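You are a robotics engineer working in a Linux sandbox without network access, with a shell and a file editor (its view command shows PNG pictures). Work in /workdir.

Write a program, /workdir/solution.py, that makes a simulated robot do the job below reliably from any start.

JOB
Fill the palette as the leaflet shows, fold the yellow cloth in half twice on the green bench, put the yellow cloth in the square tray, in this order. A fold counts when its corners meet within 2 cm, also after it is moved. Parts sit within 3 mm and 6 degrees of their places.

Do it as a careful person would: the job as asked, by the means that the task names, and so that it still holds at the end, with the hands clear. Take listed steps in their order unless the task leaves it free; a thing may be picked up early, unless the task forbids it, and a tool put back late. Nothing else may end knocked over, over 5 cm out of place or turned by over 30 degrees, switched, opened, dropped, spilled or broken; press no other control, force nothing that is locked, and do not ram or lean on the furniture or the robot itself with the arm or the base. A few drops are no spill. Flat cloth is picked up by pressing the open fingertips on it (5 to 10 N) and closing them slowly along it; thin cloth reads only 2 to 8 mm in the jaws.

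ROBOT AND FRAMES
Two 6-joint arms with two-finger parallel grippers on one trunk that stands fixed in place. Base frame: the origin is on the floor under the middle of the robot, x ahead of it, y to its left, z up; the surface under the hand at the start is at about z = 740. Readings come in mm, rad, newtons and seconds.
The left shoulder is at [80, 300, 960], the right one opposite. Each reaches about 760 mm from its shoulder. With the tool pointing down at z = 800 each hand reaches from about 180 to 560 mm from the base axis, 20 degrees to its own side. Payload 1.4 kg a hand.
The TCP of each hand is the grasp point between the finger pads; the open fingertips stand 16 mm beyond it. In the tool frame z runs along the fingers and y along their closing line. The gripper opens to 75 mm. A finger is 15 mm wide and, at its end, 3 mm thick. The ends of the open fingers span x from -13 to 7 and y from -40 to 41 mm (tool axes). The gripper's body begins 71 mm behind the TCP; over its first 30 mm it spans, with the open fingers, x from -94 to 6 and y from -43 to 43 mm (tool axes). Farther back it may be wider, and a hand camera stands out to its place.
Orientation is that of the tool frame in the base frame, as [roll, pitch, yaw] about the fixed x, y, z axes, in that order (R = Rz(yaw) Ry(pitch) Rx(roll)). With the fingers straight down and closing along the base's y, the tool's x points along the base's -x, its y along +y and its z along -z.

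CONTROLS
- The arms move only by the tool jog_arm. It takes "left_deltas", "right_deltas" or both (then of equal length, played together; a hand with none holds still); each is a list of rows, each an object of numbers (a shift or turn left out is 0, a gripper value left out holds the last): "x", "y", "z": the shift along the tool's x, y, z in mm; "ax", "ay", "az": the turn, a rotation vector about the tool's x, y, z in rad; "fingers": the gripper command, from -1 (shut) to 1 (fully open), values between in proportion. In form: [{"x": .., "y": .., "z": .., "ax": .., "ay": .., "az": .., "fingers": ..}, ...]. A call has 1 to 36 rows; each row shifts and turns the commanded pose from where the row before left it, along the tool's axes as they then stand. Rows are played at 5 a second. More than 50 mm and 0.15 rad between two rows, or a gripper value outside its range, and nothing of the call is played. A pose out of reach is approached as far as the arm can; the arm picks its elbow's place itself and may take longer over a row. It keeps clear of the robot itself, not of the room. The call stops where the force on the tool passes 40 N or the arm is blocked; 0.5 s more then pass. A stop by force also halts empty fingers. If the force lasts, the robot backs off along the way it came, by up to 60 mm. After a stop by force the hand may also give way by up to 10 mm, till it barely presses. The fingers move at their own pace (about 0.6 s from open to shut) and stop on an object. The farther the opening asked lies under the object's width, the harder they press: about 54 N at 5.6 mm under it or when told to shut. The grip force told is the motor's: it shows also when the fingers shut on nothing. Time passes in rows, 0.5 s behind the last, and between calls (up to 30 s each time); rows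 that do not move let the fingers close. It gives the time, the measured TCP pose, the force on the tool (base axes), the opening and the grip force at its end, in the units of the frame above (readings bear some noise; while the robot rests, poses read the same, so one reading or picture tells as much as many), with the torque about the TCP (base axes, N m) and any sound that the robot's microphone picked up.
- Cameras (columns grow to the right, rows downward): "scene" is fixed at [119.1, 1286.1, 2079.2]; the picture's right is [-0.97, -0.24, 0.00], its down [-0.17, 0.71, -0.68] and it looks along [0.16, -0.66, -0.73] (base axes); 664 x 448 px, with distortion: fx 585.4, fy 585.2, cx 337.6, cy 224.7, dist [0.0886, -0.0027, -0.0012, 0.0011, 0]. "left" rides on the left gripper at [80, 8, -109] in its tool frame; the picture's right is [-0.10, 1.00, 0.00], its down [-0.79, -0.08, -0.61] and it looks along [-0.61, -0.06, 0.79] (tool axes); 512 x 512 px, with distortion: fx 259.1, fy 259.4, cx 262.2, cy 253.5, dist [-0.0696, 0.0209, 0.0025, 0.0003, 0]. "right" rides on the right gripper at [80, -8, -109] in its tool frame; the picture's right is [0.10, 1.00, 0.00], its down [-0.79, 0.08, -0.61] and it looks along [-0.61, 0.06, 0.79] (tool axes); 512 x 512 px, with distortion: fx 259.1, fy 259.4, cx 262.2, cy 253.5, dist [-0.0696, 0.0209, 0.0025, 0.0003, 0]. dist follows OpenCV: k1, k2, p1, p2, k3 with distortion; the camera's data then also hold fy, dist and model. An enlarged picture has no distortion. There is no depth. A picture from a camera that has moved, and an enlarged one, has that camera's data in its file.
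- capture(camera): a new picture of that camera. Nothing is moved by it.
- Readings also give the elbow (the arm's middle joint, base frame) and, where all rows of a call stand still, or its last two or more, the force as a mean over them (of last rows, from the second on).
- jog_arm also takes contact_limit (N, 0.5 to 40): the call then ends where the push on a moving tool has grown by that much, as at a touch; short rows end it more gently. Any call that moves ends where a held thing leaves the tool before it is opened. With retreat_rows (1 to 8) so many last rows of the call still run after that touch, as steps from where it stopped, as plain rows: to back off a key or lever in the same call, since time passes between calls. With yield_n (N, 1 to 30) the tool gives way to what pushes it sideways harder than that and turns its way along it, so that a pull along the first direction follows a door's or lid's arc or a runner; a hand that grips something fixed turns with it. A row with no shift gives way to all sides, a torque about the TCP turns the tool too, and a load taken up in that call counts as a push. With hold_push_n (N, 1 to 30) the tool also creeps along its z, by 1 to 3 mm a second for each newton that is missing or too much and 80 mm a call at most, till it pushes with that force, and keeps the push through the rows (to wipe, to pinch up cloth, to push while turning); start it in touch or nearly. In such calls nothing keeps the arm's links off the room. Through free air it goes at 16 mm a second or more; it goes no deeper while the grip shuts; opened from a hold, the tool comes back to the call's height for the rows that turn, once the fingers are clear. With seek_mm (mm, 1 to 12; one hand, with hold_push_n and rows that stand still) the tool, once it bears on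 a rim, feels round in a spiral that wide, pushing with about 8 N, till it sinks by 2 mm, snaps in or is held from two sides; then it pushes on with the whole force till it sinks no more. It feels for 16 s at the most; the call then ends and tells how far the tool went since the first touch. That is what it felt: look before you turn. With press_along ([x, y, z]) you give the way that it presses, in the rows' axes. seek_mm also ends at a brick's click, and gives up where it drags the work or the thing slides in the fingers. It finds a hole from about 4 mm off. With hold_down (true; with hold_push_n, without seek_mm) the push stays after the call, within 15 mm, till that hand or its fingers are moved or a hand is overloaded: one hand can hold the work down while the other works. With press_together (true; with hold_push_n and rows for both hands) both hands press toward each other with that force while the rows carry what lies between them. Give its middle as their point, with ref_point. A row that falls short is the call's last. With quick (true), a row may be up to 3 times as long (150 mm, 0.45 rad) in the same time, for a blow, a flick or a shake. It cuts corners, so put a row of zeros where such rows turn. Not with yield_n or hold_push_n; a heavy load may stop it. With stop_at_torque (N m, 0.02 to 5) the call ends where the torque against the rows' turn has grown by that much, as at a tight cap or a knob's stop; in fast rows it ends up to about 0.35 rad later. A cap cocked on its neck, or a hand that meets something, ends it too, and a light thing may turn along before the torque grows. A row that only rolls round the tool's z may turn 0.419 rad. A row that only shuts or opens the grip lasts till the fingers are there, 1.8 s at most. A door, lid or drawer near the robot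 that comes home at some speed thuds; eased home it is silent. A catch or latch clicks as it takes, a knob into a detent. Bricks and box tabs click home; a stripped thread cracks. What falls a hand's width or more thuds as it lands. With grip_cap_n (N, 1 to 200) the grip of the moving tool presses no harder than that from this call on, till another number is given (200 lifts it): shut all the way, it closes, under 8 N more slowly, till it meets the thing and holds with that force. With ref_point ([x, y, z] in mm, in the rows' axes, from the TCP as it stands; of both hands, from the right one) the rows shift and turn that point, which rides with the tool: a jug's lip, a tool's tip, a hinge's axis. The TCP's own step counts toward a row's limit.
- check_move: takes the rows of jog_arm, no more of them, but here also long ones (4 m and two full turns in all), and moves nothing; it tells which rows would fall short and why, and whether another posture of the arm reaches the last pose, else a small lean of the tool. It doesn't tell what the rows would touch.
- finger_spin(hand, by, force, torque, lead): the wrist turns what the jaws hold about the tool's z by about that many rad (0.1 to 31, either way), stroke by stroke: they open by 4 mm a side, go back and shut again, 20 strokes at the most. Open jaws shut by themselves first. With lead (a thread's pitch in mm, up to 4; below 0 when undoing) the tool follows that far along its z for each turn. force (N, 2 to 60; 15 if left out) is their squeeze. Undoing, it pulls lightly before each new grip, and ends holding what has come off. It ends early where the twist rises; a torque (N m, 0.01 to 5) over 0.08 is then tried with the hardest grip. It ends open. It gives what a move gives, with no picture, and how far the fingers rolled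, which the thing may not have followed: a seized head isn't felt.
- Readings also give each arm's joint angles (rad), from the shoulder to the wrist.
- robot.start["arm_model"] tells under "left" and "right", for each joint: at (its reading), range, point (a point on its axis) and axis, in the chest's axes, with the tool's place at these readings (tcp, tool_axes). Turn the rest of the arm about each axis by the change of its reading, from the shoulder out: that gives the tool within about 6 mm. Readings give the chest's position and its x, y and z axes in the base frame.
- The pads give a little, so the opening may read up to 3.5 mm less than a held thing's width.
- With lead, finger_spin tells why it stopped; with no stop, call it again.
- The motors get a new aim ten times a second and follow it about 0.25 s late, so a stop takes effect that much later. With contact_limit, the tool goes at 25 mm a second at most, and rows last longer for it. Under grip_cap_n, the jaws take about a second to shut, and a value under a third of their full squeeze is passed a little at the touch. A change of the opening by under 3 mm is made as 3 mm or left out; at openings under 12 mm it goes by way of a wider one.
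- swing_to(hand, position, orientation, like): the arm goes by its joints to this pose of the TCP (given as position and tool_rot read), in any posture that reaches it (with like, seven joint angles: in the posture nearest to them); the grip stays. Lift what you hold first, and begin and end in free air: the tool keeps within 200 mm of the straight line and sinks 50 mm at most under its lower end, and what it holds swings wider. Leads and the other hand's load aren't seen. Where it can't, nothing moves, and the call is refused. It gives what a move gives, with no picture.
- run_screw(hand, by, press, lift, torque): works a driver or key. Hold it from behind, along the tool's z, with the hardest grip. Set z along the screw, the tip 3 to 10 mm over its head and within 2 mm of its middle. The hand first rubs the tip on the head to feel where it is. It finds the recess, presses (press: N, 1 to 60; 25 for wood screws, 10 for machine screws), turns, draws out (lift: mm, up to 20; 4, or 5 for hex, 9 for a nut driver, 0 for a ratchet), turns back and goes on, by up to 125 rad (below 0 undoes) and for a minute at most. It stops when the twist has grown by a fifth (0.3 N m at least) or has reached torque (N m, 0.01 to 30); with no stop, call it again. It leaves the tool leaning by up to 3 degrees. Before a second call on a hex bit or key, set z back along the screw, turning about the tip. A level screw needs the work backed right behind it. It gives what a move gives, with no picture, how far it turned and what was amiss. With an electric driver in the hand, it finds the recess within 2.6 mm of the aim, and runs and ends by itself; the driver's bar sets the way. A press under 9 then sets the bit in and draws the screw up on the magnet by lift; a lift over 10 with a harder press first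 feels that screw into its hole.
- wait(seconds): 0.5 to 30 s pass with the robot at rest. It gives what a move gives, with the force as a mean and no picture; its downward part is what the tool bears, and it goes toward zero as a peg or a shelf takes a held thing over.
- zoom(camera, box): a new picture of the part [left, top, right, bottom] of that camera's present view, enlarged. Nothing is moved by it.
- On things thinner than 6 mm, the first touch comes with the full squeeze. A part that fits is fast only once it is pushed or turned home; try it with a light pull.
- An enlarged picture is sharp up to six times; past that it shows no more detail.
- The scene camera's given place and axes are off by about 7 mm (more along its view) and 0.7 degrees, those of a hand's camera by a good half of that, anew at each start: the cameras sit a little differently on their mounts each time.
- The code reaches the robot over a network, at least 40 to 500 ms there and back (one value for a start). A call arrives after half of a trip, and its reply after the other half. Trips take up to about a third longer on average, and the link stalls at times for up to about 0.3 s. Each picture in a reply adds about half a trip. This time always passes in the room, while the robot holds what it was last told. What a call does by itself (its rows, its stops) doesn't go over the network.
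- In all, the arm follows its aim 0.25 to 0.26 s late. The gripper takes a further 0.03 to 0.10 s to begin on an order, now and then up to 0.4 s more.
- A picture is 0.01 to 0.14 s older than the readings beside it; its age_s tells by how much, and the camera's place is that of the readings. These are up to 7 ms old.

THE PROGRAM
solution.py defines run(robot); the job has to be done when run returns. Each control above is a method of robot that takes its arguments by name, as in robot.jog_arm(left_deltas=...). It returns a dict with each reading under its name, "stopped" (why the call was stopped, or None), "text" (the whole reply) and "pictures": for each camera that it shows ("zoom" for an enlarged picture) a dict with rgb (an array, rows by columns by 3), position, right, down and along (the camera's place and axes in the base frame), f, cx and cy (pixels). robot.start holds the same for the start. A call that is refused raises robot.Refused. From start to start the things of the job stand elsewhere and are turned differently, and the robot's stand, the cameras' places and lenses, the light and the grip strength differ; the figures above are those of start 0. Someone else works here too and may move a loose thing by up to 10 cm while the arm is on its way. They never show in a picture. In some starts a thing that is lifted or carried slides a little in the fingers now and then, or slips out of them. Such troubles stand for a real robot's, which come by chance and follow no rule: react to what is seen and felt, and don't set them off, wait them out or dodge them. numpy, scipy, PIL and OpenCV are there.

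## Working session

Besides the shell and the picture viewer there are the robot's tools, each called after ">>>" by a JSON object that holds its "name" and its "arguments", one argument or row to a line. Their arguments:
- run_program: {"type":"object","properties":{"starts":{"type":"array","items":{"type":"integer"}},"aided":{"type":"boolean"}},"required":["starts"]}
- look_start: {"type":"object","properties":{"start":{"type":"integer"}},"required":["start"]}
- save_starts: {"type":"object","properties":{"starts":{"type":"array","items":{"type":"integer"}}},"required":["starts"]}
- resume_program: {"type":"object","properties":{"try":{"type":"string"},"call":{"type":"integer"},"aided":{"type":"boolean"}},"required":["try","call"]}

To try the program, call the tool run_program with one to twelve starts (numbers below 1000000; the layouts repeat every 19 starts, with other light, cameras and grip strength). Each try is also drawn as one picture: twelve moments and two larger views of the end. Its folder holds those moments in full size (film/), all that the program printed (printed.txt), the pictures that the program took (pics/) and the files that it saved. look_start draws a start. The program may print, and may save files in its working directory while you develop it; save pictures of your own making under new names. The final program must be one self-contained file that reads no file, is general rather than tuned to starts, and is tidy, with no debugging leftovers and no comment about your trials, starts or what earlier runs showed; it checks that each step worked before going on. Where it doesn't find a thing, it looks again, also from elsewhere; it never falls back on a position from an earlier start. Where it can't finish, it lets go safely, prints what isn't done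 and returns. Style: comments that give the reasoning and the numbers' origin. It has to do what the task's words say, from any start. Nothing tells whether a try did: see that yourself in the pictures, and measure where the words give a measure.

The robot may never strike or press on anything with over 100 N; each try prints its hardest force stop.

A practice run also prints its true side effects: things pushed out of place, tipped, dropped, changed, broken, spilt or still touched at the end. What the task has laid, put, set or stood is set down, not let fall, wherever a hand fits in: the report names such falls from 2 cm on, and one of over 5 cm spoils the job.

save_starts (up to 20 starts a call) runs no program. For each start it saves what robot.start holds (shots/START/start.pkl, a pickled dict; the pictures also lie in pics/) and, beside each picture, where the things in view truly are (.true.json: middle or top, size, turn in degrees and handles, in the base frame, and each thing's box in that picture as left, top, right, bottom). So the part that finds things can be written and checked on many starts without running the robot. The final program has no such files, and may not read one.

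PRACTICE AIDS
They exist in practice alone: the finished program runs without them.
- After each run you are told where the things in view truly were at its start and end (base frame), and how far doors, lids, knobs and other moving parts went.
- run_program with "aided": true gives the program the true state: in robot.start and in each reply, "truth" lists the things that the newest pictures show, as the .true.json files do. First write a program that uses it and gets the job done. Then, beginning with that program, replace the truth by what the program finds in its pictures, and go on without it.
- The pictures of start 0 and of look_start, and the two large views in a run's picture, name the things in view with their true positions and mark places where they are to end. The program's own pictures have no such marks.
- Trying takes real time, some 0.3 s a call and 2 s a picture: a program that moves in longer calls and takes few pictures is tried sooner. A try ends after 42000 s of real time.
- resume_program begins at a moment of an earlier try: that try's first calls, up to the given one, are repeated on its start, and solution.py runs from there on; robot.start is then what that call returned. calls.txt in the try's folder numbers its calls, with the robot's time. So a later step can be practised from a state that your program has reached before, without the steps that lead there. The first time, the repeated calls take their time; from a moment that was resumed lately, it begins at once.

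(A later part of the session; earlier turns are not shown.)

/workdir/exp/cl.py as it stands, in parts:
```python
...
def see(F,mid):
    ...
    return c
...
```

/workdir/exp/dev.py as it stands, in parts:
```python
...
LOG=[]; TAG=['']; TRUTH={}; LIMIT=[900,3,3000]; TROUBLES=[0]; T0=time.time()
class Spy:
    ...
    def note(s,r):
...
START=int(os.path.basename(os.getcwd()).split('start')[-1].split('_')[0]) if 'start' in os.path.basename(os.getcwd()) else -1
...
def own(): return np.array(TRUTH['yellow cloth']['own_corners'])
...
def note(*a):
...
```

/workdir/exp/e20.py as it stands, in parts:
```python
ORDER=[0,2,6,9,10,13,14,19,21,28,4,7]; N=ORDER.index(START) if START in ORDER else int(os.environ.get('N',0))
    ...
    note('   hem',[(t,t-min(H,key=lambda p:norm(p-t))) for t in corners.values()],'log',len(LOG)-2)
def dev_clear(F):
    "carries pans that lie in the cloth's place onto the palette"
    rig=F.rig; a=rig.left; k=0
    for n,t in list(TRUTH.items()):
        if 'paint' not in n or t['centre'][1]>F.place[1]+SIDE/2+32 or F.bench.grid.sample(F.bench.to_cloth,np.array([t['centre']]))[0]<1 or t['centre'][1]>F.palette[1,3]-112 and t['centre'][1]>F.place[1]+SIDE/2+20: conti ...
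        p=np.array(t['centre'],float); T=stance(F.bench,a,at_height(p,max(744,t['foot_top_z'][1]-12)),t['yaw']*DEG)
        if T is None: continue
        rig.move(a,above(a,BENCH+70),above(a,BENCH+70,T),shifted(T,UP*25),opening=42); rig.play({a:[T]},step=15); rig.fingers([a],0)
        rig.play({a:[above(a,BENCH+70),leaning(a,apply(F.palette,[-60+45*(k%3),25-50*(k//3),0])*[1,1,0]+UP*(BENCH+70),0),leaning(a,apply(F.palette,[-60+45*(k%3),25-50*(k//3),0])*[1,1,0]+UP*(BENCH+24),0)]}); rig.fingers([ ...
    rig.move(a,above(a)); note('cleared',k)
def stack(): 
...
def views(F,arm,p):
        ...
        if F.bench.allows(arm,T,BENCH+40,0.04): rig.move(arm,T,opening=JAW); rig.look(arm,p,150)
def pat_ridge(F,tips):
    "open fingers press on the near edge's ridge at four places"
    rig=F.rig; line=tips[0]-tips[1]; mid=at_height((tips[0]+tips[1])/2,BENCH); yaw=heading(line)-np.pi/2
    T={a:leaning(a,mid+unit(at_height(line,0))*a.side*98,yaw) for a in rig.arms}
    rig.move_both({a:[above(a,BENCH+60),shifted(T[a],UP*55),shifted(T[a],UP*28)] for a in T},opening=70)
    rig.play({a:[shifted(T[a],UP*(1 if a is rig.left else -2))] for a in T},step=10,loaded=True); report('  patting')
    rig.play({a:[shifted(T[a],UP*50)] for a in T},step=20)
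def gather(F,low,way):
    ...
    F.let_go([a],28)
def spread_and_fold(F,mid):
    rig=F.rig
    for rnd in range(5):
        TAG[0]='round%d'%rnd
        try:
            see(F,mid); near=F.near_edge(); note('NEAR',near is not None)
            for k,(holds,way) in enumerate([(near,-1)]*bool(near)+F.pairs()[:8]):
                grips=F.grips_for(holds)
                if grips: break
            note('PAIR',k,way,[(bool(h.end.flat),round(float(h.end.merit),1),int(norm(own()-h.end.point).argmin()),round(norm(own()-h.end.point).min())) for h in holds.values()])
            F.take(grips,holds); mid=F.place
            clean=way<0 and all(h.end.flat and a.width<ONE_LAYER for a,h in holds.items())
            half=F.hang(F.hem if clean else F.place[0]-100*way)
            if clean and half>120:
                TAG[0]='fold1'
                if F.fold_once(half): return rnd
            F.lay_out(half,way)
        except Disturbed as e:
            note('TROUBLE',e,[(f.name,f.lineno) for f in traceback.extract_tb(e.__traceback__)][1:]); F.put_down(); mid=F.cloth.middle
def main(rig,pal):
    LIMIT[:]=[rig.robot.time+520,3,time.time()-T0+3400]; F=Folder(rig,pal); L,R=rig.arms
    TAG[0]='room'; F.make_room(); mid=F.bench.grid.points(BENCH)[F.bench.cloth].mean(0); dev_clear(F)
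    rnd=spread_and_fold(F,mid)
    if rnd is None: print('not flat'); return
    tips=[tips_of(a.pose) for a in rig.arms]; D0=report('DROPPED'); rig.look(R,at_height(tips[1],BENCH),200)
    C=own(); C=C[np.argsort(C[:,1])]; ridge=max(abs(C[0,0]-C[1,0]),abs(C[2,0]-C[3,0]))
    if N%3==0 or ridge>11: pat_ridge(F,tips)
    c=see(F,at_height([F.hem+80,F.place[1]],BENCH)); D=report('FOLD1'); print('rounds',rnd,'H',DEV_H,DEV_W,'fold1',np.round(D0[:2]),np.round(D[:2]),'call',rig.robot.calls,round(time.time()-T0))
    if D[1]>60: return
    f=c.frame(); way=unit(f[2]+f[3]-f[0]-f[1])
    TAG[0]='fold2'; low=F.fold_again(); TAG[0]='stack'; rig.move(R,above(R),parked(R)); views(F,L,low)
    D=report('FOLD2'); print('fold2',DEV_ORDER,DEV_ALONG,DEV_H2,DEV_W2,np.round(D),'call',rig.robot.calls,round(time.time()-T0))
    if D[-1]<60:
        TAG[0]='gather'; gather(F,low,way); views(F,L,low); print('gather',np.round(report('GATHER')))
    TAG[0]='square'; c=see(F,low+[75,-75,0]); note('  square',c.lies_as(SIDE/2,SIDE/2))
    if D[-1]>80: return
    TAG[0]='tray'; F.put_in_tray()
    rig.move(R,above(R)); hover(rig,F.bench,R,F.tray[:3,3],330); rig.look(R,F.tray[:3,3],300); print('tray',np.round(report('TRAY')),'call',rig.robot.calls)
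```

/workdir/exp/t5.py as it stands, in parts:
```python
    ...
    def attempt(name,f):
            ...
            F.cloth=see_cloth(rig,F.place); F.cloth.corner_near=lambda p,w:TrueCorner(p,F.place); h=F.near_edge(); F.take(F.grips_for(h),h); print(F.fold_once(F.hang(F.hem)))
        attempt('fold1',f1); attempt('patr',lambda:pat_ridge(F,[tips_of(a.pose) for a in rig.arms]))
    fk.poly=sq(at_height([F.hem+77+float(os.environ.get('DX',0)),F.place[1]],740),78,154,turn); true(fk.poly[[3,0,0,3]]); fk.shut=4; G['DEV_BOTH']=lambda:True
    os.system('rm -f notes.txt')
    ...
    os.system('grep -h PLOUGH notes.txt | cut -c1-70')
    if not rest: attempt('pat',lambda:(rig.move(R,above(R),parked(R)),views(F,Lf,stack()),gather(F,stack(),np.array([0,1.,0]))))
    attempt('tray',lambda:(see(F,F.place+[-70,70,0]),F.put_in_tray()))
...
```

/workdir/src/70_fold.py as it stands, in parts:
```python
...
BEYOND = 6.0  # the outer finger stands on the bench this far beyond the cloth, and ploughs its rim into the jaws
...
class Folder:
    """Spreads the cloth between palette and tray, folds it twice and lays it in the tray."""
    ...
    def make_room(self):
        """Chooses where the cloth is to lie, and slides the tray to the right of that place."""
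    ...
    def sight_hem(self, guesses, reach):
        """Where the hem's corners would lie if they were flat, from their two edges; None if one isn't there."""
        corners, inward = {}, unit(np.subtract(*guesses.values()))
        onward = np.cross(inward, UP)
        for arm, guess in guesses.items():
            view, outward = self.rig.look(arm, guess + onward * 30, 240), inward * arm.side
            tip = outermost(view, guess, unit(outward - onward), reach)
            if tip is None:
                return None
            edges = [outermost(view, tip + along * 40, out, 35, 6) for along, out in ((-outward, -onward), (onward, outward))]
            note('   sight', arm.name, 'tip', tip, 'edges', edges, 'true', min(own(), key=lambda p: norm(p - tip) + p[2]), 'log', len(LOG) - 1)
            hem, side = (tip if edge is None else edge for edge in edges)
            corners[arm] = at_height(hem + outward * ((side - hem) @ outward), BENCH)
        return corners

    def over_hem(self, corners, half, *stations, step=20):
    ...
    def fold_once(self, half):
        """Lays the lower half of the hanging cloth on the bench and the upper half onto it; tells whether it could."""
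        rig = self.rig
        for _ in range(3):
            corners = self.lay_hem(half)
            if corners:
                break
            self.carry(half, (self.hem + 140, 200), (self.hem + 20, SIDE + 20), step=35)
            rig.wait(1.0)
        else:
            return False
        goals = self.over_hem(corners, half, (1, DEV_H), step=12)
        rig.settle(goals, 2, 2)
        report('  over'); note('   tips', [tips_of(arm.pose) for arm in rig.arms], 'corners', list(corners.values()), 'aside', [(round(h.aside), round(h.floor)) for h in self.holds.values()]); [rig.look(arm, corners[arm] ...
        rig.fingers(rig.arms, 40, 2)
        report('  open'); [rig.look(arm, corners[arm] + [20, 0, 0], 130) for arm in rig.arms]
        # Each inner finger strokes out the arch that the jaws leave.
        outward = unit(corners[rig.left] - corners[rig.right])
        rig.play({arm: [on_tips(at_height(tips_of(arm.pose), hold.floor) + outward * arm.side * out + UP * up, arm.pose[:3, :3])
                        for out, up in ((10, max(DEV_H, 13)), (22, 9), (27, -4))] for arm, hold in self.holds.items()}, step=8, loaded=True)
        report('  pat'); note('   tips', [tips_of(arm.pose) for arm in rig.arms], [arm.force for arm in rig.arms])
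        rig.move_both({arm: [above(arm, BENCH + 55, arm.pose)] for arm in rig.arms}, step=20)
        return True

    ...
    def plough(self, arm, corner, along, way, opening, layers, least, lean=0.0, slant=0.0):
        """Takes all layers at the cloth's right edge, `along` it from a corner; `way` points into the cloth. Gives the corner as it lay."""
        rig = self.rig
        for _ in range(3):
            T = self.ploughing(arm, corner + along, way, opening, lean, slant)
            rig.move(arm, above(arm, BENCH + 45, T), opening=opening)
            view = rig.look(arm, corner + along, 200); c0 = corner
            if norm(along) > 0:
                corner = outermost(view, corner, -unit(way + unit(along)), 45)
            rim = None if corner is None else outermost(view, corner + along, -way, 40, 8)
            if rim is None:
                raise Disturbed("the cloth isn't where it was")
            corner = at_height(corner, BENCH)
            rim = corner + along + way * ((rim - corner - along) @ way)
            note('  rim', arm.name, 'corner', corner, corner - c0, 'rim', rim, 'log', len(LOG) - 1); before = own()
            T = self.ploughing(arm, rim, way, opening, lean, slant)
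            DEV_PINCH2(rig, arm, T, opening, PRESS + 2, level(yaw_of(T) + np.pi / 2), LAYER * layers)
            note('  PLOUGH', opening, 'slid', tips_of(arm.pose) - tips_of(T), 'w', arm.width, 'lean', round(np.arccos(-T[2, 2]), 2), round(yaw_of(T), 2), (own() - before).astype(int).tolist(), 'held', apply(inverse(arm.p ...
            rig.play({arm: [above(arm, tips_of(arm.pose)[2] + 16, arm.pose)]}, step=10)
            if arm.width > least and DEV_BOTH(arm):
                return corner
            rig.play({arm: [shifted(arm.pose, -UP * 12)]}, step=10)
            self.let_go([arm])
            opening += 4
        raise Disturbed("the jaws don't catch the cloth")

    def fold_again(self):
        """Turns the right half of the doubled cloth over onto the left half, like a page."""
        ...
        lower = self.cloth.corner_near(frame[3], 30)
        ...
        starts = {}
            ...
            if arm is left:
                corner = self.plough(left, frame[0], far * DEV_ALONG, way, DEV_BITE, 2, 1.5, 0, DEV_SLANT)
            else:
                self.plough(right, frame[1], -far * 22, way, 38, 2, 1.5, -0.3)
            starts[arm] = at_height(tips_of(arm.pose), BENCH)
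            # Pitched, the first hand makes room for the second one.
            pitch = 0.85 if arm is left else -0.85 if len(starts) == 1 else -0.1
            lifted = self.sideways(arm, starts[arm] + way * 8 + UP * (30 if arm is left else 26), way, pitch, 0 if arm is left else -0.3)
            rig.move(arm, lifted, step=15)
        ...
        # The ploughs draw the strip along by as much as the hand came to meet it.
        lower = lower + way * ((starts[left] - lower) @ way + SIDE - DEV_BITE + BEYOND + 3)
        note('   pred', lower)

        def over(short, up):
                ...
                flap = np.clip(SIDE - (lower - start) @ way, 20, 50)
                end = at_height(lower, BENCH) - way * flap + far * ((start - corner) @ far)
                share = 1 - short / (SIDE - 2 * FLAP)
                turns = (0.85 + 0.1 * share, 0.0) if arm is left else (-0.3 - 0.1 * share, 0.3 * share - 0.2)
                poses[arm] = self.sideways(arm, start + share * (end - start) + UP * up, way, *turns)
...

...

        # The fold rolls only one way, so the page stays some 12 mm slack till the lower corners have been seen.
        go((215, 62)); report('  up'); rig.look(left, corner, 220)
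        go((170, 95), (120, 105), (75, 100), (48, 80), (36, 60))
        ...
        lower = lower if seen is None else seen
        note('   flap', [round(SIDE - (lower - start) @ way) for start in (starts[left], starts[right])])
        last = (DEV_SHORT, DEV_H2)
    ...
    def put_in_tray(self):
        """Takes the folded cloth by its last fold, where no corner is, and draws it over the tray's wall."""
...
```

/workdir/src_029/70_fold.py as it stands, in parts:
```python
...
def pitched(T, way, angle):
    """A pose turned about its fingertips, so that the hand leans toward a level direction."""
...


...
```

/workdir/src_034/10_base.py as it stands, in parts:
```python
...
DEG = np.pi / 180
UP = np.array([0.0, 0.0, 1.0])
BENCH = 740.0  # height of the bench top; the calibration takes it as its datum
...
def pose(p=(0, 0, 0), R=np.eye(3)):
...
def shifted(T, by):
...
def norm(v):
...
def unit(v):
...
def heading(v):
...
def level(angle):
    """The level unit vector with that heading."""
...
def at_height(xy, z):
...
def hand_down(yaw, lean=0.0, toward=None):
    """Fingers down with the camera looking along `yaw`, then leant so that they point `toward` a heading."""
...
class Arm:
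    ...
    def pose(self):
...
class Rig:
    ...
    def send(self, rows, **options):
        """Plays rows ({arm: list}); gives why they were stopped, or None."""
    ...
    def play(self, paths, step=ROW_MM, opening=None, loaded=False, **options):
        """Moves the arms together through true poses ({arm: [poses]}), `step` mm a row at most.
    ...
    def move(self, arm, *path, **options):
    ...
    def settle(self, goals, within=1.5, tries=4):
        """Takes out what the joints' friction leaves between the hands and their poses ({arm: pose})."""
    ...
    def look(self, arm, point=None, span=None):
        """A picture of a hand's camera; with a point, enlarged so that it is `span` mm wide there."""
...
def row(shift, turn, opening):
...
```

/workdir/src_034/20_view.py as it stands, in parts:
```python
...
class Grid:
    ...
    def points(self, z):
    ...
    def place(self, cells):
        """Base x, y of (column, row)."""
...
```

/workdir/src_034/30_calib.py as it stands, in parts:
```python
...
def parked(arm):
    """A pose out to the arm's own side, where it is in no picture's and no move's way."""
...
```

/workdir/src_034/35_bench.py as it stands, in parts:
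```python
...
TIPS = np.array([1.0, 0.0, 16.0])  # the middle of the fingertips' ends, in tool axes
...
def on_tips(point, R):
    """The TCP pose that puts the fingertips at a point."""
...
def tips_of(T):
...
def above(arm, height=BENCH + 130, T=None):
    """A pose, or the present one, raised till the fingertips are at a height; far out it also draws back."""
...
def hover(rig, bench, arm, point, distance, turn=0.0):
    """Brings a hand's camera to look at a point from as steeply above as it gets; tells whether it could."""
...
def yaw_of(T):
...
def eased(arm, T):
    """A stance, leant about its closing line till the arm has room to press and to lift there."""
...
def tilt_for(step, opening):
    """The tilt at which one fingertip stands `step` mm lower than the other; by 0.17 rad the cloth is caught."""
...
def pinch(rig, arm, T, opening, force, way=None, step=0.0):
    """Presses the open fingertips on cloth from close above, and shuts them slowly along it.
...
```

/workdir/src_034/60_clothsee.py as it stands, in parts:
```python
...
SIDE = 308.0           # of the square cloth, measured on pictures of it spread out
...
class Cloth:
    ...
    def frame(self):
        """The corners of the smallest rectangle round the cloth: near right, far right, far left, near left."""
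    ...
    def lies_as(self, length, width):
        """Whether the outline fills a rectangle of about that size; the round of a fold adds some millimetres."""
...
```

```bash
cd /workdir && python3 - <<'EOF'
p='src/70_fold.py'; s=open(p).read()
s=s.replace('''`way` points into the cloth. Gives the corner as it lay."""''','''`way` points into the cloth.

        Gives the place in the cloth that the inner finger took hold of, from that corner.
        """''')
s=s.replace("                return corner\n            rig.play({arm: [shifted(arm.pose, -UP * 12)]}","                return tips_of(T) + level(yaw_of(T) + np.pi / 2) * opening / 2 - corner\n            rig.play({arm: [shifted(arm.pose, -UP * 12)]}")
s=s.replace("corner = self.plough(left, frame[0], far * DEV_ALONG","bite = self.plough(left, frame[0], far * DEV_ALONG")
s=s.replace("""            starts[arm] = at_height(tips_of(arm.pose), BENCH)
""","""            starts[arm] = at_height(tips_of(arm.pose), BENCH)
""")
s=s.replace("SIDE - DEV_BITE + BEYOND + 3)","SIDE - bite @ way + 3)")
s=s.replace("far * ((start - corner) @ far)","far * ((bite + start - starts[left]) @ far)")
s=s.replace("rig.look(left, corner, 220)","rig.look(left, starts[left] - bite, 220)")
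s=s.replace("note('   flap', [","note('   bite', bite, 'flap', [")
open(p,'w').write(s)
e=open('exp/e20.py').read()
a=e.index("def dev_clear"); b=e.index("def pat_ridge"); c=e.index("def spread_and_fold"); d=e.index("def main")
open('exp/common.py','w').write(e[a:b]+'''IDX=[]
_report=report
def report(tag):
    C=own()
    if tag=='  back':
        o=np.argsort(C[:,2]); h,t=sorted(o[:2],key=lambda i:-C[i,1]),sorted(o[2:],key=lambda i:-C[i,1]); IDX[:]=[h[0],t[0],t[1],h[1]]
    if not IDX or TAG[0].startswith('round'): return _report(tag)
    C=C[IDX]; t=TRUTH['yellow cloth']; D=sorted(norm(C[i]-C[j]) for i in range(4) for j in range(i)); I=lambda v:np.round(v).astype(int).tolist()
    if D[-1]>200: note(tag,'L1',I(C[0]),'2-1',I(C[1]-C[0]),'| L4',I(C[3]),'3-4',I(C[2]-C[3]),'d',I([norm(C[1]-C[0]),norm(C[2]-C[3])]),'top',t['top_z'],'log',len(LOG))
    else: note(tag,'L1',I(C[0]),'2',I(C[1]-C[0]),'3',I(C[2]-C[0]),'4',I(C[3]-C[0]),'max',I(D[-1]),'top',t['top_z'],'log',len(LOG))
    return D
'''+e[c:d])
open('exp/e21.py','w').write('''ORDER=[0,2,6,9,19,21,25,28,38,40,47,7]; N=ORDER.index(START) if START in ORDER else int(os.environ.get('N',0))
DEV_H=[8,16,26][N%3]; DEV_ASIDE=19; DEV_TAUT=[[(36,72)],[(42,70),(26,52)]][N//3%2]
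DEV_ORDER=1; DEV_ALONG=[32,46][N//2%2]; DEV_BITE=40; DEV_H2=26; DEV_SHORT=3; DEV_W2=30
DEV_SLANT=[0,-0.45,0,-0.75][N%4]; DEV_STEP=[2,3.2][N//4%2]
def DEV_BOTH(arm):
    if arm.name=='right': return True
    C=own()[IDX]; ok=C[3,2]>BENCH+7 and C[2,2]>BENCH+7; report('  raised %s w %.1f'%(ok,arm.width)); RIG[0].look(arm,tips_of(arm.pose),160); TRIES[0]+=1
    return ok or TRIES[0]>=3 or 'Fake' in str(type(RIG[0].robot.r))
RIG=[None]; TRIES=[0]
def DEV_PINCH2(rig,arm,T,opening,force,way,step):
    RIG[0]=rig
    if arm.name=='right': return pinch(rig,arm,T,opening,force,way,step)
    step=DEV_STEP; T=pitched(T,-way,tilt_for(step,opening)); T0_=T
    rig.move(arm,shifted(T,UP*16),step=20,opening=opening); rig.settle({arm:shifted(T,UP*16)},1.5,3); rig.play({arm:[shifted(T,UP*2)]},step=6)
    down,axis=np.array([-UP,np.cross(way,UP)])@T[:3,:3]
    def press(widths,turns): return rig.send({arm:[row(np.zeros(3),axis*t,w) for w,t in zip(widths,turns)]},hold_push_n=force,press_along=down.tolist(),ref_point=TIPS.tolist())
    tilt=lambda:np.arcsin(arm.pose[2,1]*np.sign(arm.pose[:3,1]@way))
    def rep(tag):
        report('    %s slid %s tilt %.1f w %.1f F %s'%(tag,tips_of(arm.pose)-tips_of(T0_),tilt()/DEG,arm.width,arm.force)); rig.moved=False; rig.look(arm,tips_of(arm.pose),130)
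    press([opening]*8,[0]*8); rep('pressed'); w=opening
    for to in (25,13,0):
        widths=[w,*np.linspace(w,to,int((w-to)/4)+1),to]
        press(widths,np.diff([tilt()]+[tilt_for(step,v) for v in widths])); w=to; rep('shut')
    arm.opening,arm.aim=0,arm.read
def press_at(F,p,opening,close,way,force=6):
    rig=F.rig; a=rig.left; T=eased(a,on_tips(at_height(p,BENCH+4),hand_down(heading(way)-np.pi/2)))
    rig.move(a,above(a,BENCH+60),above(a,BENCH+60,T),above(a,BENCH+30,T),opening=opening); rig.settle({a:above(a,BENCH+30,T)},1.5,2)
    rig.play({a:[shifted(T,UP*3)]},step=8); down=(-UP@T[:3,:3]).tolist()
    rig.send({a:[row([0,0,0],[0,0,0],opening)]*6},hold_push_n=force,press_along=down); report('  pressed'); rig.moved=False; rig.look(a,p,130)
    if close:
        W=np.linspace(opening,opening-close,int(close/4)+1)
        rig.send({a:[row([0,0,0],[0,0,0],w) for w in [*W,W[-1]]]},hold_push_n=force,press_along=down); a.opening=W[-1]; report('  closed %.0f slid %s'%(close,tips_of(a.pose)-tips_of(T))); rig.moved=False; rig.look(a,p,130)
    a.aim=a.read; rig.move(a,above(a,BENCH+45,a.pose),step=15)
def main(rig,pal):
    LIMIT[:]=[rig.robot.time+520,3,time.time()-T0+3300]; F=Folder(rig,pal); L,R=rig.arms
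    TAG[0]='room'; F.make_room(); mid=F.bench.grid.points(BENCH)[F.bench.cloth].mean(0); dev_clear(F)
    rnd=spread_and_fold(F,mid)
    if rnd is None: print('not flat'); return
    report('DROPPED'); TAG[0]='check1'
    for a in rig.arms: rig.look(a,at_height(tips_of(a.pose),BENCH),200)
    c=see(F,at_height([F.hem+80,F.place[1]],BENCH)); D=report('FOLD1'); print('rounds',rnd,'H',DEV_H,'fold1',np.round(D[:2]),'call',rig.robot.calls,round(time.time()-T0))
    if D[1]>60: return
    f=c.frame(); way=unit(f[2]+f[3]-f[0]-f[1]); far=np.cross(way,UP)
    TAG[0]='fold2'; low=F.fold_again(); TAG[0]='stack'; rig.move(R,above(R),parked(R)); views(F,L,low)
    D=report('FOLD2'); print('fold2',DEV_ALONG,DEV_SLANT,DEV_STEP,TRIES,np.round(D),'call',rig.robot.calls,round(time.time()-T0))
    if D[-1]>70: return
    TAG[0]='fix'; C=own()[IDX]
    if C[:,2].max()>BENCH+13:
        press_at(F,C[3]-way*22+far*22,14,0,way); print('pat',np.round(report('PAT'))); C=own()[IDX]
    short=(C[:3]@way).max()-C[3]@way
    if short>8:
        press_at(F,C[3]+way*(min(short/2,6)-22)+far*28,42,min(1.5*short,30),way); print('terrace',round(short),np.round(report('TERRACE')))
    views(F,L,low)
    TAG[0]='square'; c=see(F,low+[75,-75,0]); note('  square',c.lies_as(SIDE/2,SIDE/2))
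    TAG[0]='tray'; F.put_in_tray()
    rig.move(R,above(R)); hover(rig,F.bench,R,F.tray[:3,3],330); rig.look(R,F.tray[:3,3],300); print('tray',np.round(report('TRAY')),'call',rig.robot.calls)
''')
t=open('exp/t5.py').read()
t=t.replace("attempt('patr',lambda:pat_ridge(F,[tips_of(a.pose) for a in rig.arms]))","os.system('grep -h \"pinch\\|half\\|tips\" notes.txt | cut -c1-150')").replace("gather(F,stack(),np.array([0,1.,0]))","press_at(F,stack(),42,20,np.array([0,1.,0]))").replace("G['DEV_BOTH']=lambda:True","IDX[:]=[0,1,2,3]")
open('exp/t5.py','w').write(t)
EOF
./mk.sh exp/common.py exp/e21.py && for n in 0 1 3; do N=$n python3 exp/t5.py 034:9 ; done; N=1 python3 exp/t5.py 034:0 034:7
```

```text
names ok
  pinch right slid [-0. -0. -2.] w 2 2 lean 0.63 yaw 77 held [24.4 -8.  25. ]
  pinch left slid [-0.  0. -2.] w 2 2 lean 0.35 yaw -74 held [27.3  6.8 26.6]
  half 154 154
  pinch left slid [-0.   0.1 -2. ] w 2 2 lean 0.0 yaw 6 held [19.5 35.7 38. ]
  pinch right slid [ 0. -0. -2.] w 2 2 lean 0.0 yaw 6 held [ 18.7 -11.7  37.9]
  half 134 134
   tips [array([305., 164., 746.]), array([ 305., -104.,  746.])] corners [array([285., 184., 740.]), array([ 285., -124.,  740.])] aside [(19, 738), 
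   tips [array([305., 191., 734.]), array([ 305.1, -130.9,  734. ])] [array([0, 0, 0]), array([0, 0, 0])]
  PLOUGH 40 slid [1.3 1.4 1.8] w 4 lean 0.15 -0.75 [[0, 0, 0], [0, 0, 
  PLOUGH 38 slid [ 0.3 20.9 -0.9] w 4 lean 0.3 0.0 [[0, 0, 0], [0, 0, 
   room ok 11 {'wrist': (353, 1), 'x': (357, 1), 'gap': (99, 1)}
9 [439.  30. 740.] [ 394. -240.  745.] [ 371. -309.  745.] 241 -402 [451. 862. 862. 862. 862. 862.]
   clear ok 1 {}
   take ok 28 {'gap': (46, 20), 'wrist': (243, 24), 'x': (398, 14)}
   lay ok 19 {'gap': (47, 26), 'wrist': (242, 26), 'x': (400, 25)}
   lay- ok 9 {'wrist': (355, 44), 'x': (238, 43)}
True
   fold1 ok 63 {'wrist': (242, 73), 'x': (175, 61), 'gap': (99, 46)}
   fold2 ok 62 {'wrist': (201, 133), 'x': (218, 118), 'gap': (1, 133)}
   pat ok 26 {'wrist': (386, 147), 'x': (221, 151), 'gap': (99, 147)}
   tray ok 36 {'gap': (99, 161), 'wrist': (322, 167), 'x': (263, 178)}
   home ok 10 {'gap': (99, 186), 'wrist': (926, 191), 'x': (340, 189)}
  pinch right slid [-0. -0. -2.] w 2 2 lean 0.63 yaw 77 held [24.4 -8.  25. ]
  pinch left slid [-0.  0. -2.] w 2 2 lean 0.35 yaw -74 held [27.3  6.8 26.6]
  half 154 154
  pinch left slid [-0.   0.1 -2. ] w 2 2 lean 0.0 yaw 6 held [19.5 35.7 38. ]
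  pinch right slid [ 0. -0. -2.] w 2 2 lean 0.0 yaw 6 held [ 18.7 -11.7  37.9]
  half 134 134
   tips [array([305., 164., 746.]), array([ 305., -104.,  746.])] corners [array([285., 184., 740.]), array([ 285., -124.,  740.])] aside [(19, 738), 
   tips [array([305., 191., 734.]), array([ 305.1, -130.9,  734. ])] [array([0, 0, 0]), array([0, 0, 0])]
  PLOUGH 40 slid [1.3 1.4 1.8] w 4 lean 0.15 -0.75 [[0, 0, 0], [0, 0, 
  PLOUGH 38 slid [ 0.3 20.9 -0.9] w 4 lean 0.3 0.0 [[0, 0, 0], [0, 0, 
   room ok 11 {'wrist': (353, 1), 'x': (357, 1), 'gap': (99, 1)}
9 [439.  30. 740.] [ 394. -240.  745.] [ 371. -309.  745.] 241 -402 [451. 862. 862. 862. 862. 862.]
   clear ok 1 {}
   take ok 28 {'gap': (46, 20), 'wrist': (243, 24), 'x': (398, 14)}
   lay ok 19 {'gap': (47, 26), 'wrist': (242, 26), 'x': (400, 25)}
   lay- ok 9 {'wrist': (355, 44), 'x': (238, 43)}
True
   fold1 ok 63 {'wrist': (242, 73), 'x': (175, 61), 'gap': (99, 46)}
   fold2 ok 62 {'wrist': (201, 133), 'x': (218, 118), 'gap': (1, 133)}
   pat ok 26 {'wrist': (386, 147), 'x': (221, 151), 'gap': (99, 147)}
   tray ok 36 {'gap': (99, 161), 'wrist': (322, 167), 'x': (263, 178)}
   home ok 10 {'gap': (99, 186), 'wrist': (926, 191), 'x': (340, 189)}
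  pinch right slid [-0. -0. -2.] w 2 2 lean 0.63 yaw 77 held [24.4 -8.  25. ]
  pinch left slid [-0.  0. -2.] w 2 2 lean 0.35 yaw -74 held [27.3  6.8 26.6]
  half 154 154
  pinch left slid [-0.   0.1 -2. ] w 2 2 lean 0.0 yaw 6 held [19.5 35.7 38. ]
  pinch right slid [ 0. -0. -2.] w 2 2 lean 0.0 yaw 6 held [ 18.7 -11.7  37.9]
  half 134 134
   tips [array([305., 164., 746.]), array([ 305., -104.,  746.])] corners [array([285., 184., 740.]), array([ 285., -124.,  740.])] aside [(19, 738), 
   tips [array([305., 191., 734.]), array([ 305.1, -130.9,  734. ])] [array([0, 0, 0]), array([0, 0, 0])]
  PLOUGH 40 slid [1.3 1.4 1.8] w 4 lean 0.15 -0.75 [[0, 0, 0], [0, 0, 
  PLOUGH 38 slid [ 0.3 20.9 -0.9] w 4 lean 0.3 0.0 [[0, 0, 0], [0, 0, 
   room ok 11 {'wrist': (353, 1), 'x': (357, 1), 'gap': (99, 1)}
9 [439.  30. 740.] [ 394. -240.  745.] [ 371. -309.  745.] 241 -402 [451. 862. 862. 862. 862. 862.]
   clear ok 1 {}
   take ok 28 {'gap': (46, 20), 'wrist': (243, 24), 'x': (398, 14)}
   lay ok 19 {'gap': (47, 26), 'wrist': (242, 26), 'x': (400, 25)}
   lay- ok 9 {'wrist': (355, 44), 'x': (238, 43)}
True
   fold1 ok 63 {'wrist': (242, 73), 'x': (175, 61), 'gap': (99, 46)}
   fold2 ok 62 {'wrist': (201, 133), 'x': (218, 118), 'gap': (1, 133)}
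   pat ok 26 {'wrist': (386, 147), 'x': (221, 151), 'gap': (99, 147)}
   tray ok 36 {'gap': (99, 161), 'wrist': (322, 167), 'x': (263, 178)}
   home ok 10 {'gap': (99, 186), 'wrist': (926, 191), 'x': (340, 189)}
  pinch right slid [-0.  0. -2.] w 2 2 lean 0.35 yaw 92 held [ 17.9 -14.   32.2]
  pinch left slid [ 0. -0. -2.] w 2 2 lean 0.28 yaw -39 held [28.4 11.3 30. ]
  half 154 154
  pinch left slid [ 0. -0. -2.] w 2 2 lean 0.0 yaw 6 held [19.2 36.2 38. ]
  pinch right slid [ 0.  0. -2.] w 2 2 lean 0.0 yaw 6 held [ 19.2 -11.3  37.9]
  half 134 134
   tips [array([305., 164., 746.]), array([ 305., -104.,  746.])] corners [array([285., 184., 740.]), array([ 285., -124.,  740.])] aside [(19, 738), 
   tips [array([305. , 191. , 733.9]), array([ 305., -131.,  734.])] [array([0, 0, 0]), array([0, 0, 0])]
  PLOUGH 40 slid [0.3 1.8 1.5] w 4 lean 0.1 0.0 [[0, 0, 0], [0, 0, 0],
  PLOUGH 38 slid [ 0.1 20.9 -0.7] w 4 lean 0.3 0.0 [[0, 0, 0], [0, 0, 
  pinch right slid [-0.  -0.  -2.1] w 2 2 lean 0.63 yaw 58 held [ 23.  -12.2  24.7]
  pinch left slid [ 0. -0. -2.] w 2 2 lean 0.07 yaw -62 held [25.2  7.8 35.4]
  half 154 154
  pinch left slid [ 0.  -0.  -2.1] w 2 2 lean 0.0 yaw 6 held [19.2 35.4 38.1]
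  pinch right slid [ 0.  0. -2.] w 2 2 lean 0.0 yaw 6 held [ 19.1 -11.2  38. ]
  half 134 134
   tips [array([305., 164., 764.]), array([ 305., -104.,  764.])] corners [array([285., 184., 740.]), array([ 285., -124.,  740.])] aside [(19, 738), 
   tips [array([305., 191., 734.]), array([ 305., -131.,  734.])] [array([0, 0, 0]), array([0, 0, 0])]
  PLOUGH 40 slid [2.1 1.3 2.9] w 4 lean 0.1 -0.75 [[0, 0, 0], [0, 0, 0
  PLOUGH 38 slid [ 0.5 20.7 -1.2] w 4 lean 0.3 0.0 [[0, 0, 0], [0, 0, 
   room ok 12 {'wrist': (322, 1), 'x': (294, 4), 'gap': (99, 1)}
0 [404.  30. 740.] [ 301. -294.  745.] [ 371. -309.  745.] 160 -450 [778. 805. 862. 862. 703. 568.]
   clear ok 1 {}
   take ok 28 {'gap': (40, 23), 'wrist': (211, 20), 'x': (342, 22)}
   lay ok 19 {'gap': (33, 26), 'wrist': (210, 26), 'x': (417, 25)}
   lay- ok 9 {'wrist': (290, 41), 'x': (231, 43)}
True
   fold1 ok 63 {'wrist': (239, 73), 'x': (140, 61), 'gap': (99, 47)}
   fold2 ok 64 {'wrist': (227, 133), 'x': (204, 120), 'gap': (16, 133)}
   pat ok 26 {'wrist': (384, 147), 'x': (227, 151), 'gap': (99, 147)}
   tray ok 35 {'gap': (99, 161), 'wrist': (322, 167), 'x': (263, 179)}
   home ok 10 {'gap': (99, 186), 'wrist': (935, 186), 'x': (303, 191)}
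   room ok 13 {'wrist': (309, 1), 'x': (297, 4), 'gap': (99, 1)}
7 [434.  30. 740.] [ 304. -231.  745.] [ 371. -309.  745.] 163 -453 [451. 796. 820. 862. 850. 607.]
   clear ok 1 {'gap': (99, 7), 'wrist': (738, 7), 'x': (999, 7)}
   take ok 28 {'gap': (55, 20), 'wrist': (219, 24), 'x': (306, 24)}
   lay ok 20 {'gap': (42, 26), 'wrist': (214, 26), 'x': (307, 25)}
   lay- ok 9 {'wrist': (297, 44), 'x': (238, 43)}
True
   fold1 ok 63 {'wrist': (232, 73), 'x': (170, 60), 'gap': (99, 47)}
   fold2 ok 63 {'wrist': (194, 133), 'x': (222, 118), 'gap': (1, 127)}
   pat ok 26 {'wrist': (381, 147), 'x': (228, 151), 'gap': (99, 147)}
   tray ok 36 {'gap': (99, 161), 'wrist': (311, 167), 'x': (263, 178)}
   home ok 11 {'gap': (99, 186), 'wrist': (893, 191), 'x': (308, 191)}/workdir/exp/t5.py:58: SyntaxWarning: invalid escape sequence '\|'
  attempt('fold1',f1); os.system('grep -h "pinch\|half\|tips" notes.txt | cut -c1-150')
/workdir/exp/t5.py:58: SyntaxWarning: invalid escape sequence '\|'
  attempt('fold1',f1); os.system('grep -h "pinch\|half\|tips" notes.txt | cut -c1-150')
/workdir/exp/t5.py:58: SyntaxWarning: invalid escape sequence '\|'
  attempt('fold1',f1); os.system('grep -h "pinch\|half\|tips" notes.txt | cut -c1-150')
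/workdir/exp/t5.py:58: SyntaxWarning: invalid escape sequence '\|'
  attempt('fold1',f1); os.system('grep -h "pinch\|half\|tips" notes.txt | cut -c1-150')
```

```bash
cd /workdir && sed -i 's/return not np.any((z < 850) \& (apply/return not np.any((z < 862) \& (apply/' src/30_calib.py && sed -i 's/rig.fingers(rig.arms, 40, 2)/rig.fingers(rig.arms, 32, 2)/; s/((10, max(DEV_H, 13)), (22, 9), (27, -4))/((7, max(DEV_H, 13)), (18, 9), (23, -4))/' src/70_fold.py && sed -i 's/grep -h "pinch\\|half\\|tips"/grep -h -e pinch -e half -e tips/' exp/t5.py && ./mk.sh exp/common.py exp/e21.py && SHOW=12 python3 exp/t5.py 034:9:30 034:6:30 034:7:30 2>&1 | cut -c1-220
```

```text
names ok
  PLOUGH 40 slid [1.3 1.4 1.7] w 4 lean 0.15 -0.75 [[0, 0, 0], [0, 0, 
  PLOUGH 38 slid [ 0.3 20.9 -0.9] w 4 lean 0.3 0.0 [[0, 0, 0], [0, 0, 
  PLOUGH 40 slid [0.3 1.5 2.1] w 4 lean 0.15 0.0 [[0, 0, 0], [0, 0, 0]
  PLOUGH 38 slid [ 0.8 20.8 -1.4] w 4 lean 0.3 0.0 [[0, 0, 0], [0, 0, 
  PLOUGH 40 slid [2.2 1.4 2.9] w 4 lean 0.1 -0.75 [[0, 0, 0], [0, 0, 0
  PLOUGH 38 slid [ 0.6 20.7 -1.2] w 4 lean 0.3 0.0 [[0, 0, 0], [0, 0, 
   room ok 11 {'wrist': (353, 1), 'x': (357, 1), 'gap': (99, 1)}
9 [439.  30. 740.] [ 394. -240.  745.] [ 371. -309.  745.] 241 -402 [451. 862. 862. 862. 862. 862.]
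      38 2 [(array([ 338., -108.,  770.]), array([-96., -32., -72.])), (array([ 418., -111.,  767.]), array([  8.,  51., -68.]))]
      39 9 [(array([ 338., -108.,  770.]), array([-96., -36., -68.])), (array([ 418., -111.,  744.]), array([  8.,  44., -92.]))]
      40 11 [(array([ 338., -108.,  770.]), array([-96., -36., -68.])), (array([ 418., -111.,  738.]), array([   8.,   48., -100.]))]
      40 11 [(array([ 338., -108.,  770.]), array([-96., -36., -68.])), (array([ 418., -111.,  738.]), array([   8.,   48., -100.]))]
      40 11 [(array([ 338., -108.,  770.]), array([-96., -36., -68.])), (array([ 418., -111.,  738.]), array([   8.,   48., -100.]))]
      40 11 [(array([ 338., -108.,  770.]), array([-96., -36., -68.])), (array([ 418., -111.,  738.]), array([   8.,   48., -100.]))]
      40 11 [(array([ 338., -108.,  770.]), array([-96., -36., -68.])), (array([ 418., -111.,  738.]), array([   8.,   48., -100.]))]
      40 11 [(array([ 338., -108.,  770.]), array([-96., -36., -68.])), (array([ 418., -111.,  738.]), array([   8.,   48., -100.]))]
      41 11 [(array([ 338., -108.,  770.]), array([-96., -36., -68.])), (array([ 418., -111.,  738.]), array([   8.,   48., -100.]))]
      41 11 [(array([ 338., -108.,  770.]), array([-96., -36., -68.])), (array([ 418., -111.,  738.]), array([   8.,   48., -100.]))]
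      41 10 [(array([ 338., -108.,  770.]), array([-88., -44., -68.])), (array([ 418., -109.,  738.]), array([  28.,   32., -100.]))]
      41 8 [(array([ 338., -108.,  770.]), array([-88., -44., -68.])), (array([ 418., -107.,  738.]), array([  28.,   32., -100.]))]
      41 7 [(array([ 338., -108.,  770.]), array([-88., -44., -68.])), (array([ 418., -104.,  738.]), array([  28.,   32., -100.]))]
      41 6 [(array([ 338., -108.,  770.]), array([-96., -44., -68.])), (array([ 418., -102.,  738.]), array([  20.,   32., -100.]))]
      41 6 [(array([ 338., -108.,  770.]), array([-96., -44., -68.])), (array([ 418., -100.,  738.]), array([  20.,   32., -100.]))]
      41 7 [(array([ 338., -108.,  770.]), array([-96., -44., -68.])), (array([418., -97., 738.]), array([  20.,   32., -100.]))]
      41 8 [(array([ 338., -108.,  770.]), array([-96., -32., -68.])), (array([418., -94., 738.]), array([  8.,  44., -88.]))]
      41 7 [(array([ 338., -108.,  770.]), array([-88., -44., -68.])), (array([418., -92., 739.]), array([ 28.,  32., -96.]))]
      41 5 [(array([ 338., -108.,  770.]), array([-88., -44., -68.])), (array([418., -90., 739.]), array([ 28.,  32., -96.]))]
      42 3 [(array([ 338., -108.,  770.]), array([-96., -44., -68.])), (array([418., -90., 747.]), array([ 16.,  32., -92.]))]
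      44 1 [(array([338., -98., 781.]), array([-96., -44., -80.])), (array([419., -75., 778.]), array([  8.,  36., -80.]))]
      44 2 [(array([339., -89., 791.]), array([-88., -44., -68.])), (array([419., -68., 790.]), array([  8.,  34., -68.]))]
      47 6 [(array([340., -63., 813.]), array([-96., -44., -68.])), (array([421., -48., 813.]), array([ -4.,  44., -68.]))]
      47 9 [(array([341., -47., 824.]), array([-96., -44., -68.])), (array([421., -34., 824.]), array([ -8.,  44., -68.]))]
   fold2 ok 63 {'gap': (1, 44), 'wrist': (201, 44), 'x': (218, 29)}
   tray ok 36 {'gap': (99, 59), 'wrist': (322, 64), 'x': (263, 76)}
   home ok 10 {'gap': (99, 83), 'wrist': (926, 88), 'x': (340, 86)}
   room ok 14 {'gap': (99, 1), 'wrist': (591, 1), 'x': (314, 1)}
6 [439.  30. 740.] [ 337. -138.  745.] [ 371. -309.  745.] 193 -399 [451. 832. 862. 862. 862. 862.]
      44 9 [(array([328., -88., 781.]), array([-96., -40., -68.])), (array([419., -75., 778.]), array([  8.,  40., -68.]))]
      44 5 [(array([328., -80., 791.]), array([-96., -44., -68.])), (array([419., -68., 790.]), array([  8.,  44., -68.]))]
   fold2 ok 65 {'gap': (5, 44), 'wrist': (213, 44), 'x': (213, 27)}
   tray ok 36 {'gap': (99, 59), 'wrist': (323, 64), 'x': (263, 75)}
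   home ok 12 {'gap': (99, 83), 'wrist': (816, 88), 'x': (322, 88)}
   room ok 13 {'wrist': (309, 1), 'x': (297, 4), 'gap': (99, 1)}
7 [434.  30. 740.] [ 304. -231.  745.] [ 371. -309.  745.] 163 -453 [451. 796. 820. 862. 850. 607.]
      38 1 [(array([ 339., -108.,  770.]), array([-96., -32., -72.])), (array([ 418., -111.,  768.]), array([  8.,  51., -68.]))]
      39 9 [(array([ 339., -108.,  770.]), array([-96., -36., -68.])), (array([ 418., -111.,  744.]), array([  8.,  44., -92.]))]
      40 10 [(array([ 339., -108.,  770.]), array([-96., -36., -68.])), (array([ 418., -111.,  738.]), array([   8.,   48., -100.]))]
      40 10 [(array([ 339., -108.,  770.]), array([-96., -36., -68.])), (array([ 418., -111.,  738.]), array([   8.,   48., -100.]))]
      40 10 [(array([ 339., -108.,  770.]), array([-96., -36., -68.])), (array([ 418., -111.,  738.]), array([   8.,   48., -100.]))]
      40 10 [(array([ 339., -108.,  770.]), array([-96., -36., -68.])), (array([ 418., -111.,  738.]), array([   8.,   48., -100.]))]
      40 10 [(array([ 339., -108.,  770.]), array([-96., -36., -68.])), (array([ 418., -111.,  738.]), array([   8.,   48., -100.]))]
      40 10 [(array([ 339., -108.,  770.]), array([-96., -36., -68.])), (array([ 418., -111.,  738.]), array([   8.,   48., -100.]))]
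      41 10 [(array([ 339., -108.,  770.]), array([-96., -36., -68.])), (array([ 418., -111.,  738.]), array([   8.,   48., -100.]))]
      41 10 [(array([ 339., -108.,  770.]), array([-96., -36., -68.])), (array([ 418., -111.,  738.]), array([   8.,   48., -100.]))]
      41 10 [(array([ 339., -108.,  770.]), array([-96., -36., -68.])), (array([ 418., -109.,  738.]), array([  8.,  44., -96.]))]
      41 8 [(array([ 339., -108.,  770.]), array([-88., -44., -68.])), (array([ 418., -107.,  738.]), array([  28.,   32., -100.]))]
      41 7 [(array([ 339., -108.,  770.]), array([-88., -44., -68.])), (array([ 418., -104.,  738.]), array([  28.,   32., -100.]))]
      41 7 [(array([ 339., -108.,  770.]), array([-88., -44., -68.])), (array([ 418., -102.,  738.]), array([  28.,   32., -100.]))]
      41 6 [(array([ 339., -108.,  770.]), array([-64., -44., -68.])), (array([ 418., -100.,  738.]), array([ 48.,  32., -92.]))]
      41 7 [(array([ 339., -108.,  770.]), array([-96., -44., -68.])), (array([418., -97., 738.]), array([  20.,   32., -100.]))]
      41 8 [(array([ 339., -108.,  770.]), array([-96., -32., -68.])), (array([418., -95., 738.]), array([  8.,  44., -88.]))]
      41 7 [(array([ 339., -108.,  770.]), array([-68., -44., -68.])), (array([418., -92., 739.]), array([ 44.,  32., -92.]))]
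      41 5 [(array([ 339., -108.,  770.]), array([-68., -44., -68.])), (array([419., -90., 739.]), array([ 44.,  32., -92.]))]
      42 3 [(array([ 339., -108.,  770.]), array([-96., -44., -68.])), (array([419., -90., 747.]), array([ 16.,  32., -92.]))]
      44 1 [(array([339., -98., 781.]), array([-96., -44., -80.])), (array([419., -75., 778.]), array([  8.,  36., -80.]))]
      44 2 [(array([340., -89., 791.]), array([-88., -44., -68.])), (array([420., -68., 790.]), array([  8.,  34., -68.]))]
      47 6 [(array([341., -63., 813.]), array([-96., -44., -68.])), (array([421., -48., 813.]), array([ -4.,  44., -68.]))]
      47 9 [(array([342., -47., 824.]), array([-96., -44., -68.])), (array([422., -34., 824.]), array([ -8.,  44., -68.]))]
   fold2 ok 63 {'gap': (1, 38), 'wrist': (194, 44), 'x': (222, 29)}
   tray ok 36 {'gap': (99, 59), 'wrist': (311, 64), 'x': (263, 73)}
   home ok 11 {'gap': (99, 83), 'wrist': (893, 88), 'x': (308, 88)}
```

```bash
cd /workdir && python3 - <<'EOF'
p='src/70_fold.py'; s=open(p).read()
s=s.replace("pitch = 0.85 if arm is left else -0.85 if len(starts) == 1 else -0.1","pitch = 0.92 if arm is left else -0.3")
s=s.replace("starts[arm] + way * 8 + UP * (30 if arm is left else 26)","starts[arm] + (way * 16 + UP * 30 if arm is left else UP * 26)")
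s=s.replace("turns = (0.85 + 0.1 * share, 0.0) if arm is left else (-0.3 - 0.1 * share, 0.3 * share - 0.2)","turns = (0.95, 0.0) if arm is left else (-0.4, 0.35 * share - 0.25)")
s=s.replace("rig.play({arm: [above(arm, tips_of(arm.pose)[2] + 16, arm.pose)]}, step=10)\n            if arm.width > least","rig.play({arm: [above(arm, tips_of(arm.pose)[2] + 16, pitched(arm.pose, way, -0.1 * (arm is rig.right)))]}, step=10)\n            if arm.width > least")
open(p,'w').write(s)
EOF
./mk.sh exp/common.py exp/e21.py && SHOW=0 python3 exp/t5.py 034:9:30 034:6:30 034:7:30 034:7:-25 034:0 2>&1 | cut -c1-220 | grep -v "pinch\|PLOUGH\|tips"
```

```text
names ok
  half 154 154
  half 134 134
   room ok 11 {'wrist': (353, 1), 'x': (357, 1), 'gap': (99, 1)}
9 [439.  30. 740.] [ 394. -240.  745.] [ 371. -309.  745.] 241 -402 [451. 862. 862. 862. 862. 862.]
   fold2 ok 63 {'gap': (5, 38), 'wrist': (216, 41), 'x': (218, 29)}
   tray ok 36 {'gap': (99, 59), 'wrist': (322, 64), 'x': (263, 75)}
   home ok 10 {'gap': (99, 83), 'wrist': (926, 88), 'x': (340, 86)}
   room ok 14 {'gap': (99, 1), 'wrist': (591, 1), 'x': (314, 1)}
6 [439.  30. 740.] [ 337. -138.  745.] [ 371. -309.  745.] 193 -399 [451. 832. 862. 862. 862. 862.]
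   fold2 ok 65 {'gap': (19, 38), 'wrist': (229, 41), 'x': (213, 27)}
   tray ok 36 {'gap': (99, 59), 'wrist': (323, 64), 'x': (263, 75)}
   home ok 12 {'gap': (99, 83), 'wrist': (816, 88), 'x': (322, 88)}
   room ok 13 {'wrist': (309, 1), 'x': (297, 4), 'gap': (99, 1)}
7 [434.  30. 740.] [ 304. -231.  745.] [ 371. -309.  745.] 163 -453 [451. 796. 820. 862. 850. 607.]
   fold2 ok 64 {'gap': (5, 38), 'wrist': (209, 41), 'x': (222, 29)}
   tray ok 36 {'gap': (99, 59), 'wrist': (311, 64), 'x': (263, 75)}
   home ok 11 {'gap': (99, 83), 'wrist': (893, 88), 'x': (308, 88)}
   room ok 13 {'wrist': (309, 1), 'x': (297, 4), 'gap': (99, 1)}
7 [434.  30. 740.] [ 304. -231.  745.] [ 371. -309.  745.] 163 -453 [451. 796. 820. 862. 850. 607.]
   fold2 ok 64 {'gap': (5, 38), 'wrist': (209, 41), 'x': (202, 29)}
   tray ok 35 {'gap': (99, 59), 'wrist': (309, 64), 'x': (263, 75)}
   home ok 11 {'gap': (99, 83), 'wrist': (893, 88), 'x': (308, 88)}
   room ok 12 {'wrist': (322, 1), 'x': (294, 4), 'gap': (99, 1)}
0 [404.  30. 740.] [ 301. -294.  745.] [ 371. -309.  745.] 160 -450 [778. 805. 862. 862. 703. 568.]
   clear ok 1 {}
   take ok 28 {'gap': (40, 23), 'wrist': (211, 20), 'x': (342, 22)}
   lay ok 19 {'gap': (33, 26), 'wrist': (210, 26), 'x': (417, 25)}
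   lay- ok 9 {'wrist': (290, 41), 'x': (231, 43)}
True
   fold1 ok 62 {'wrist': (239, 73), 'x': (168, 69), 'gap': (99, 47)}
   fold2 ok 65 {'wrist': (231, 120), 'x': (204, 120), 'gap': (23, 118)}
   pat ok 26 {'wrist': (385, 147), 'x': (227, 151), 'gap': (99, 147)}
   tray ok 36 {'gap': (99, 161), 'wrist': (322, 167), 'x': (263, 179)}
   home ok 10 {'gap': (99, 186), 'wrist': (935, 186), 'x': (303, 191)}
```

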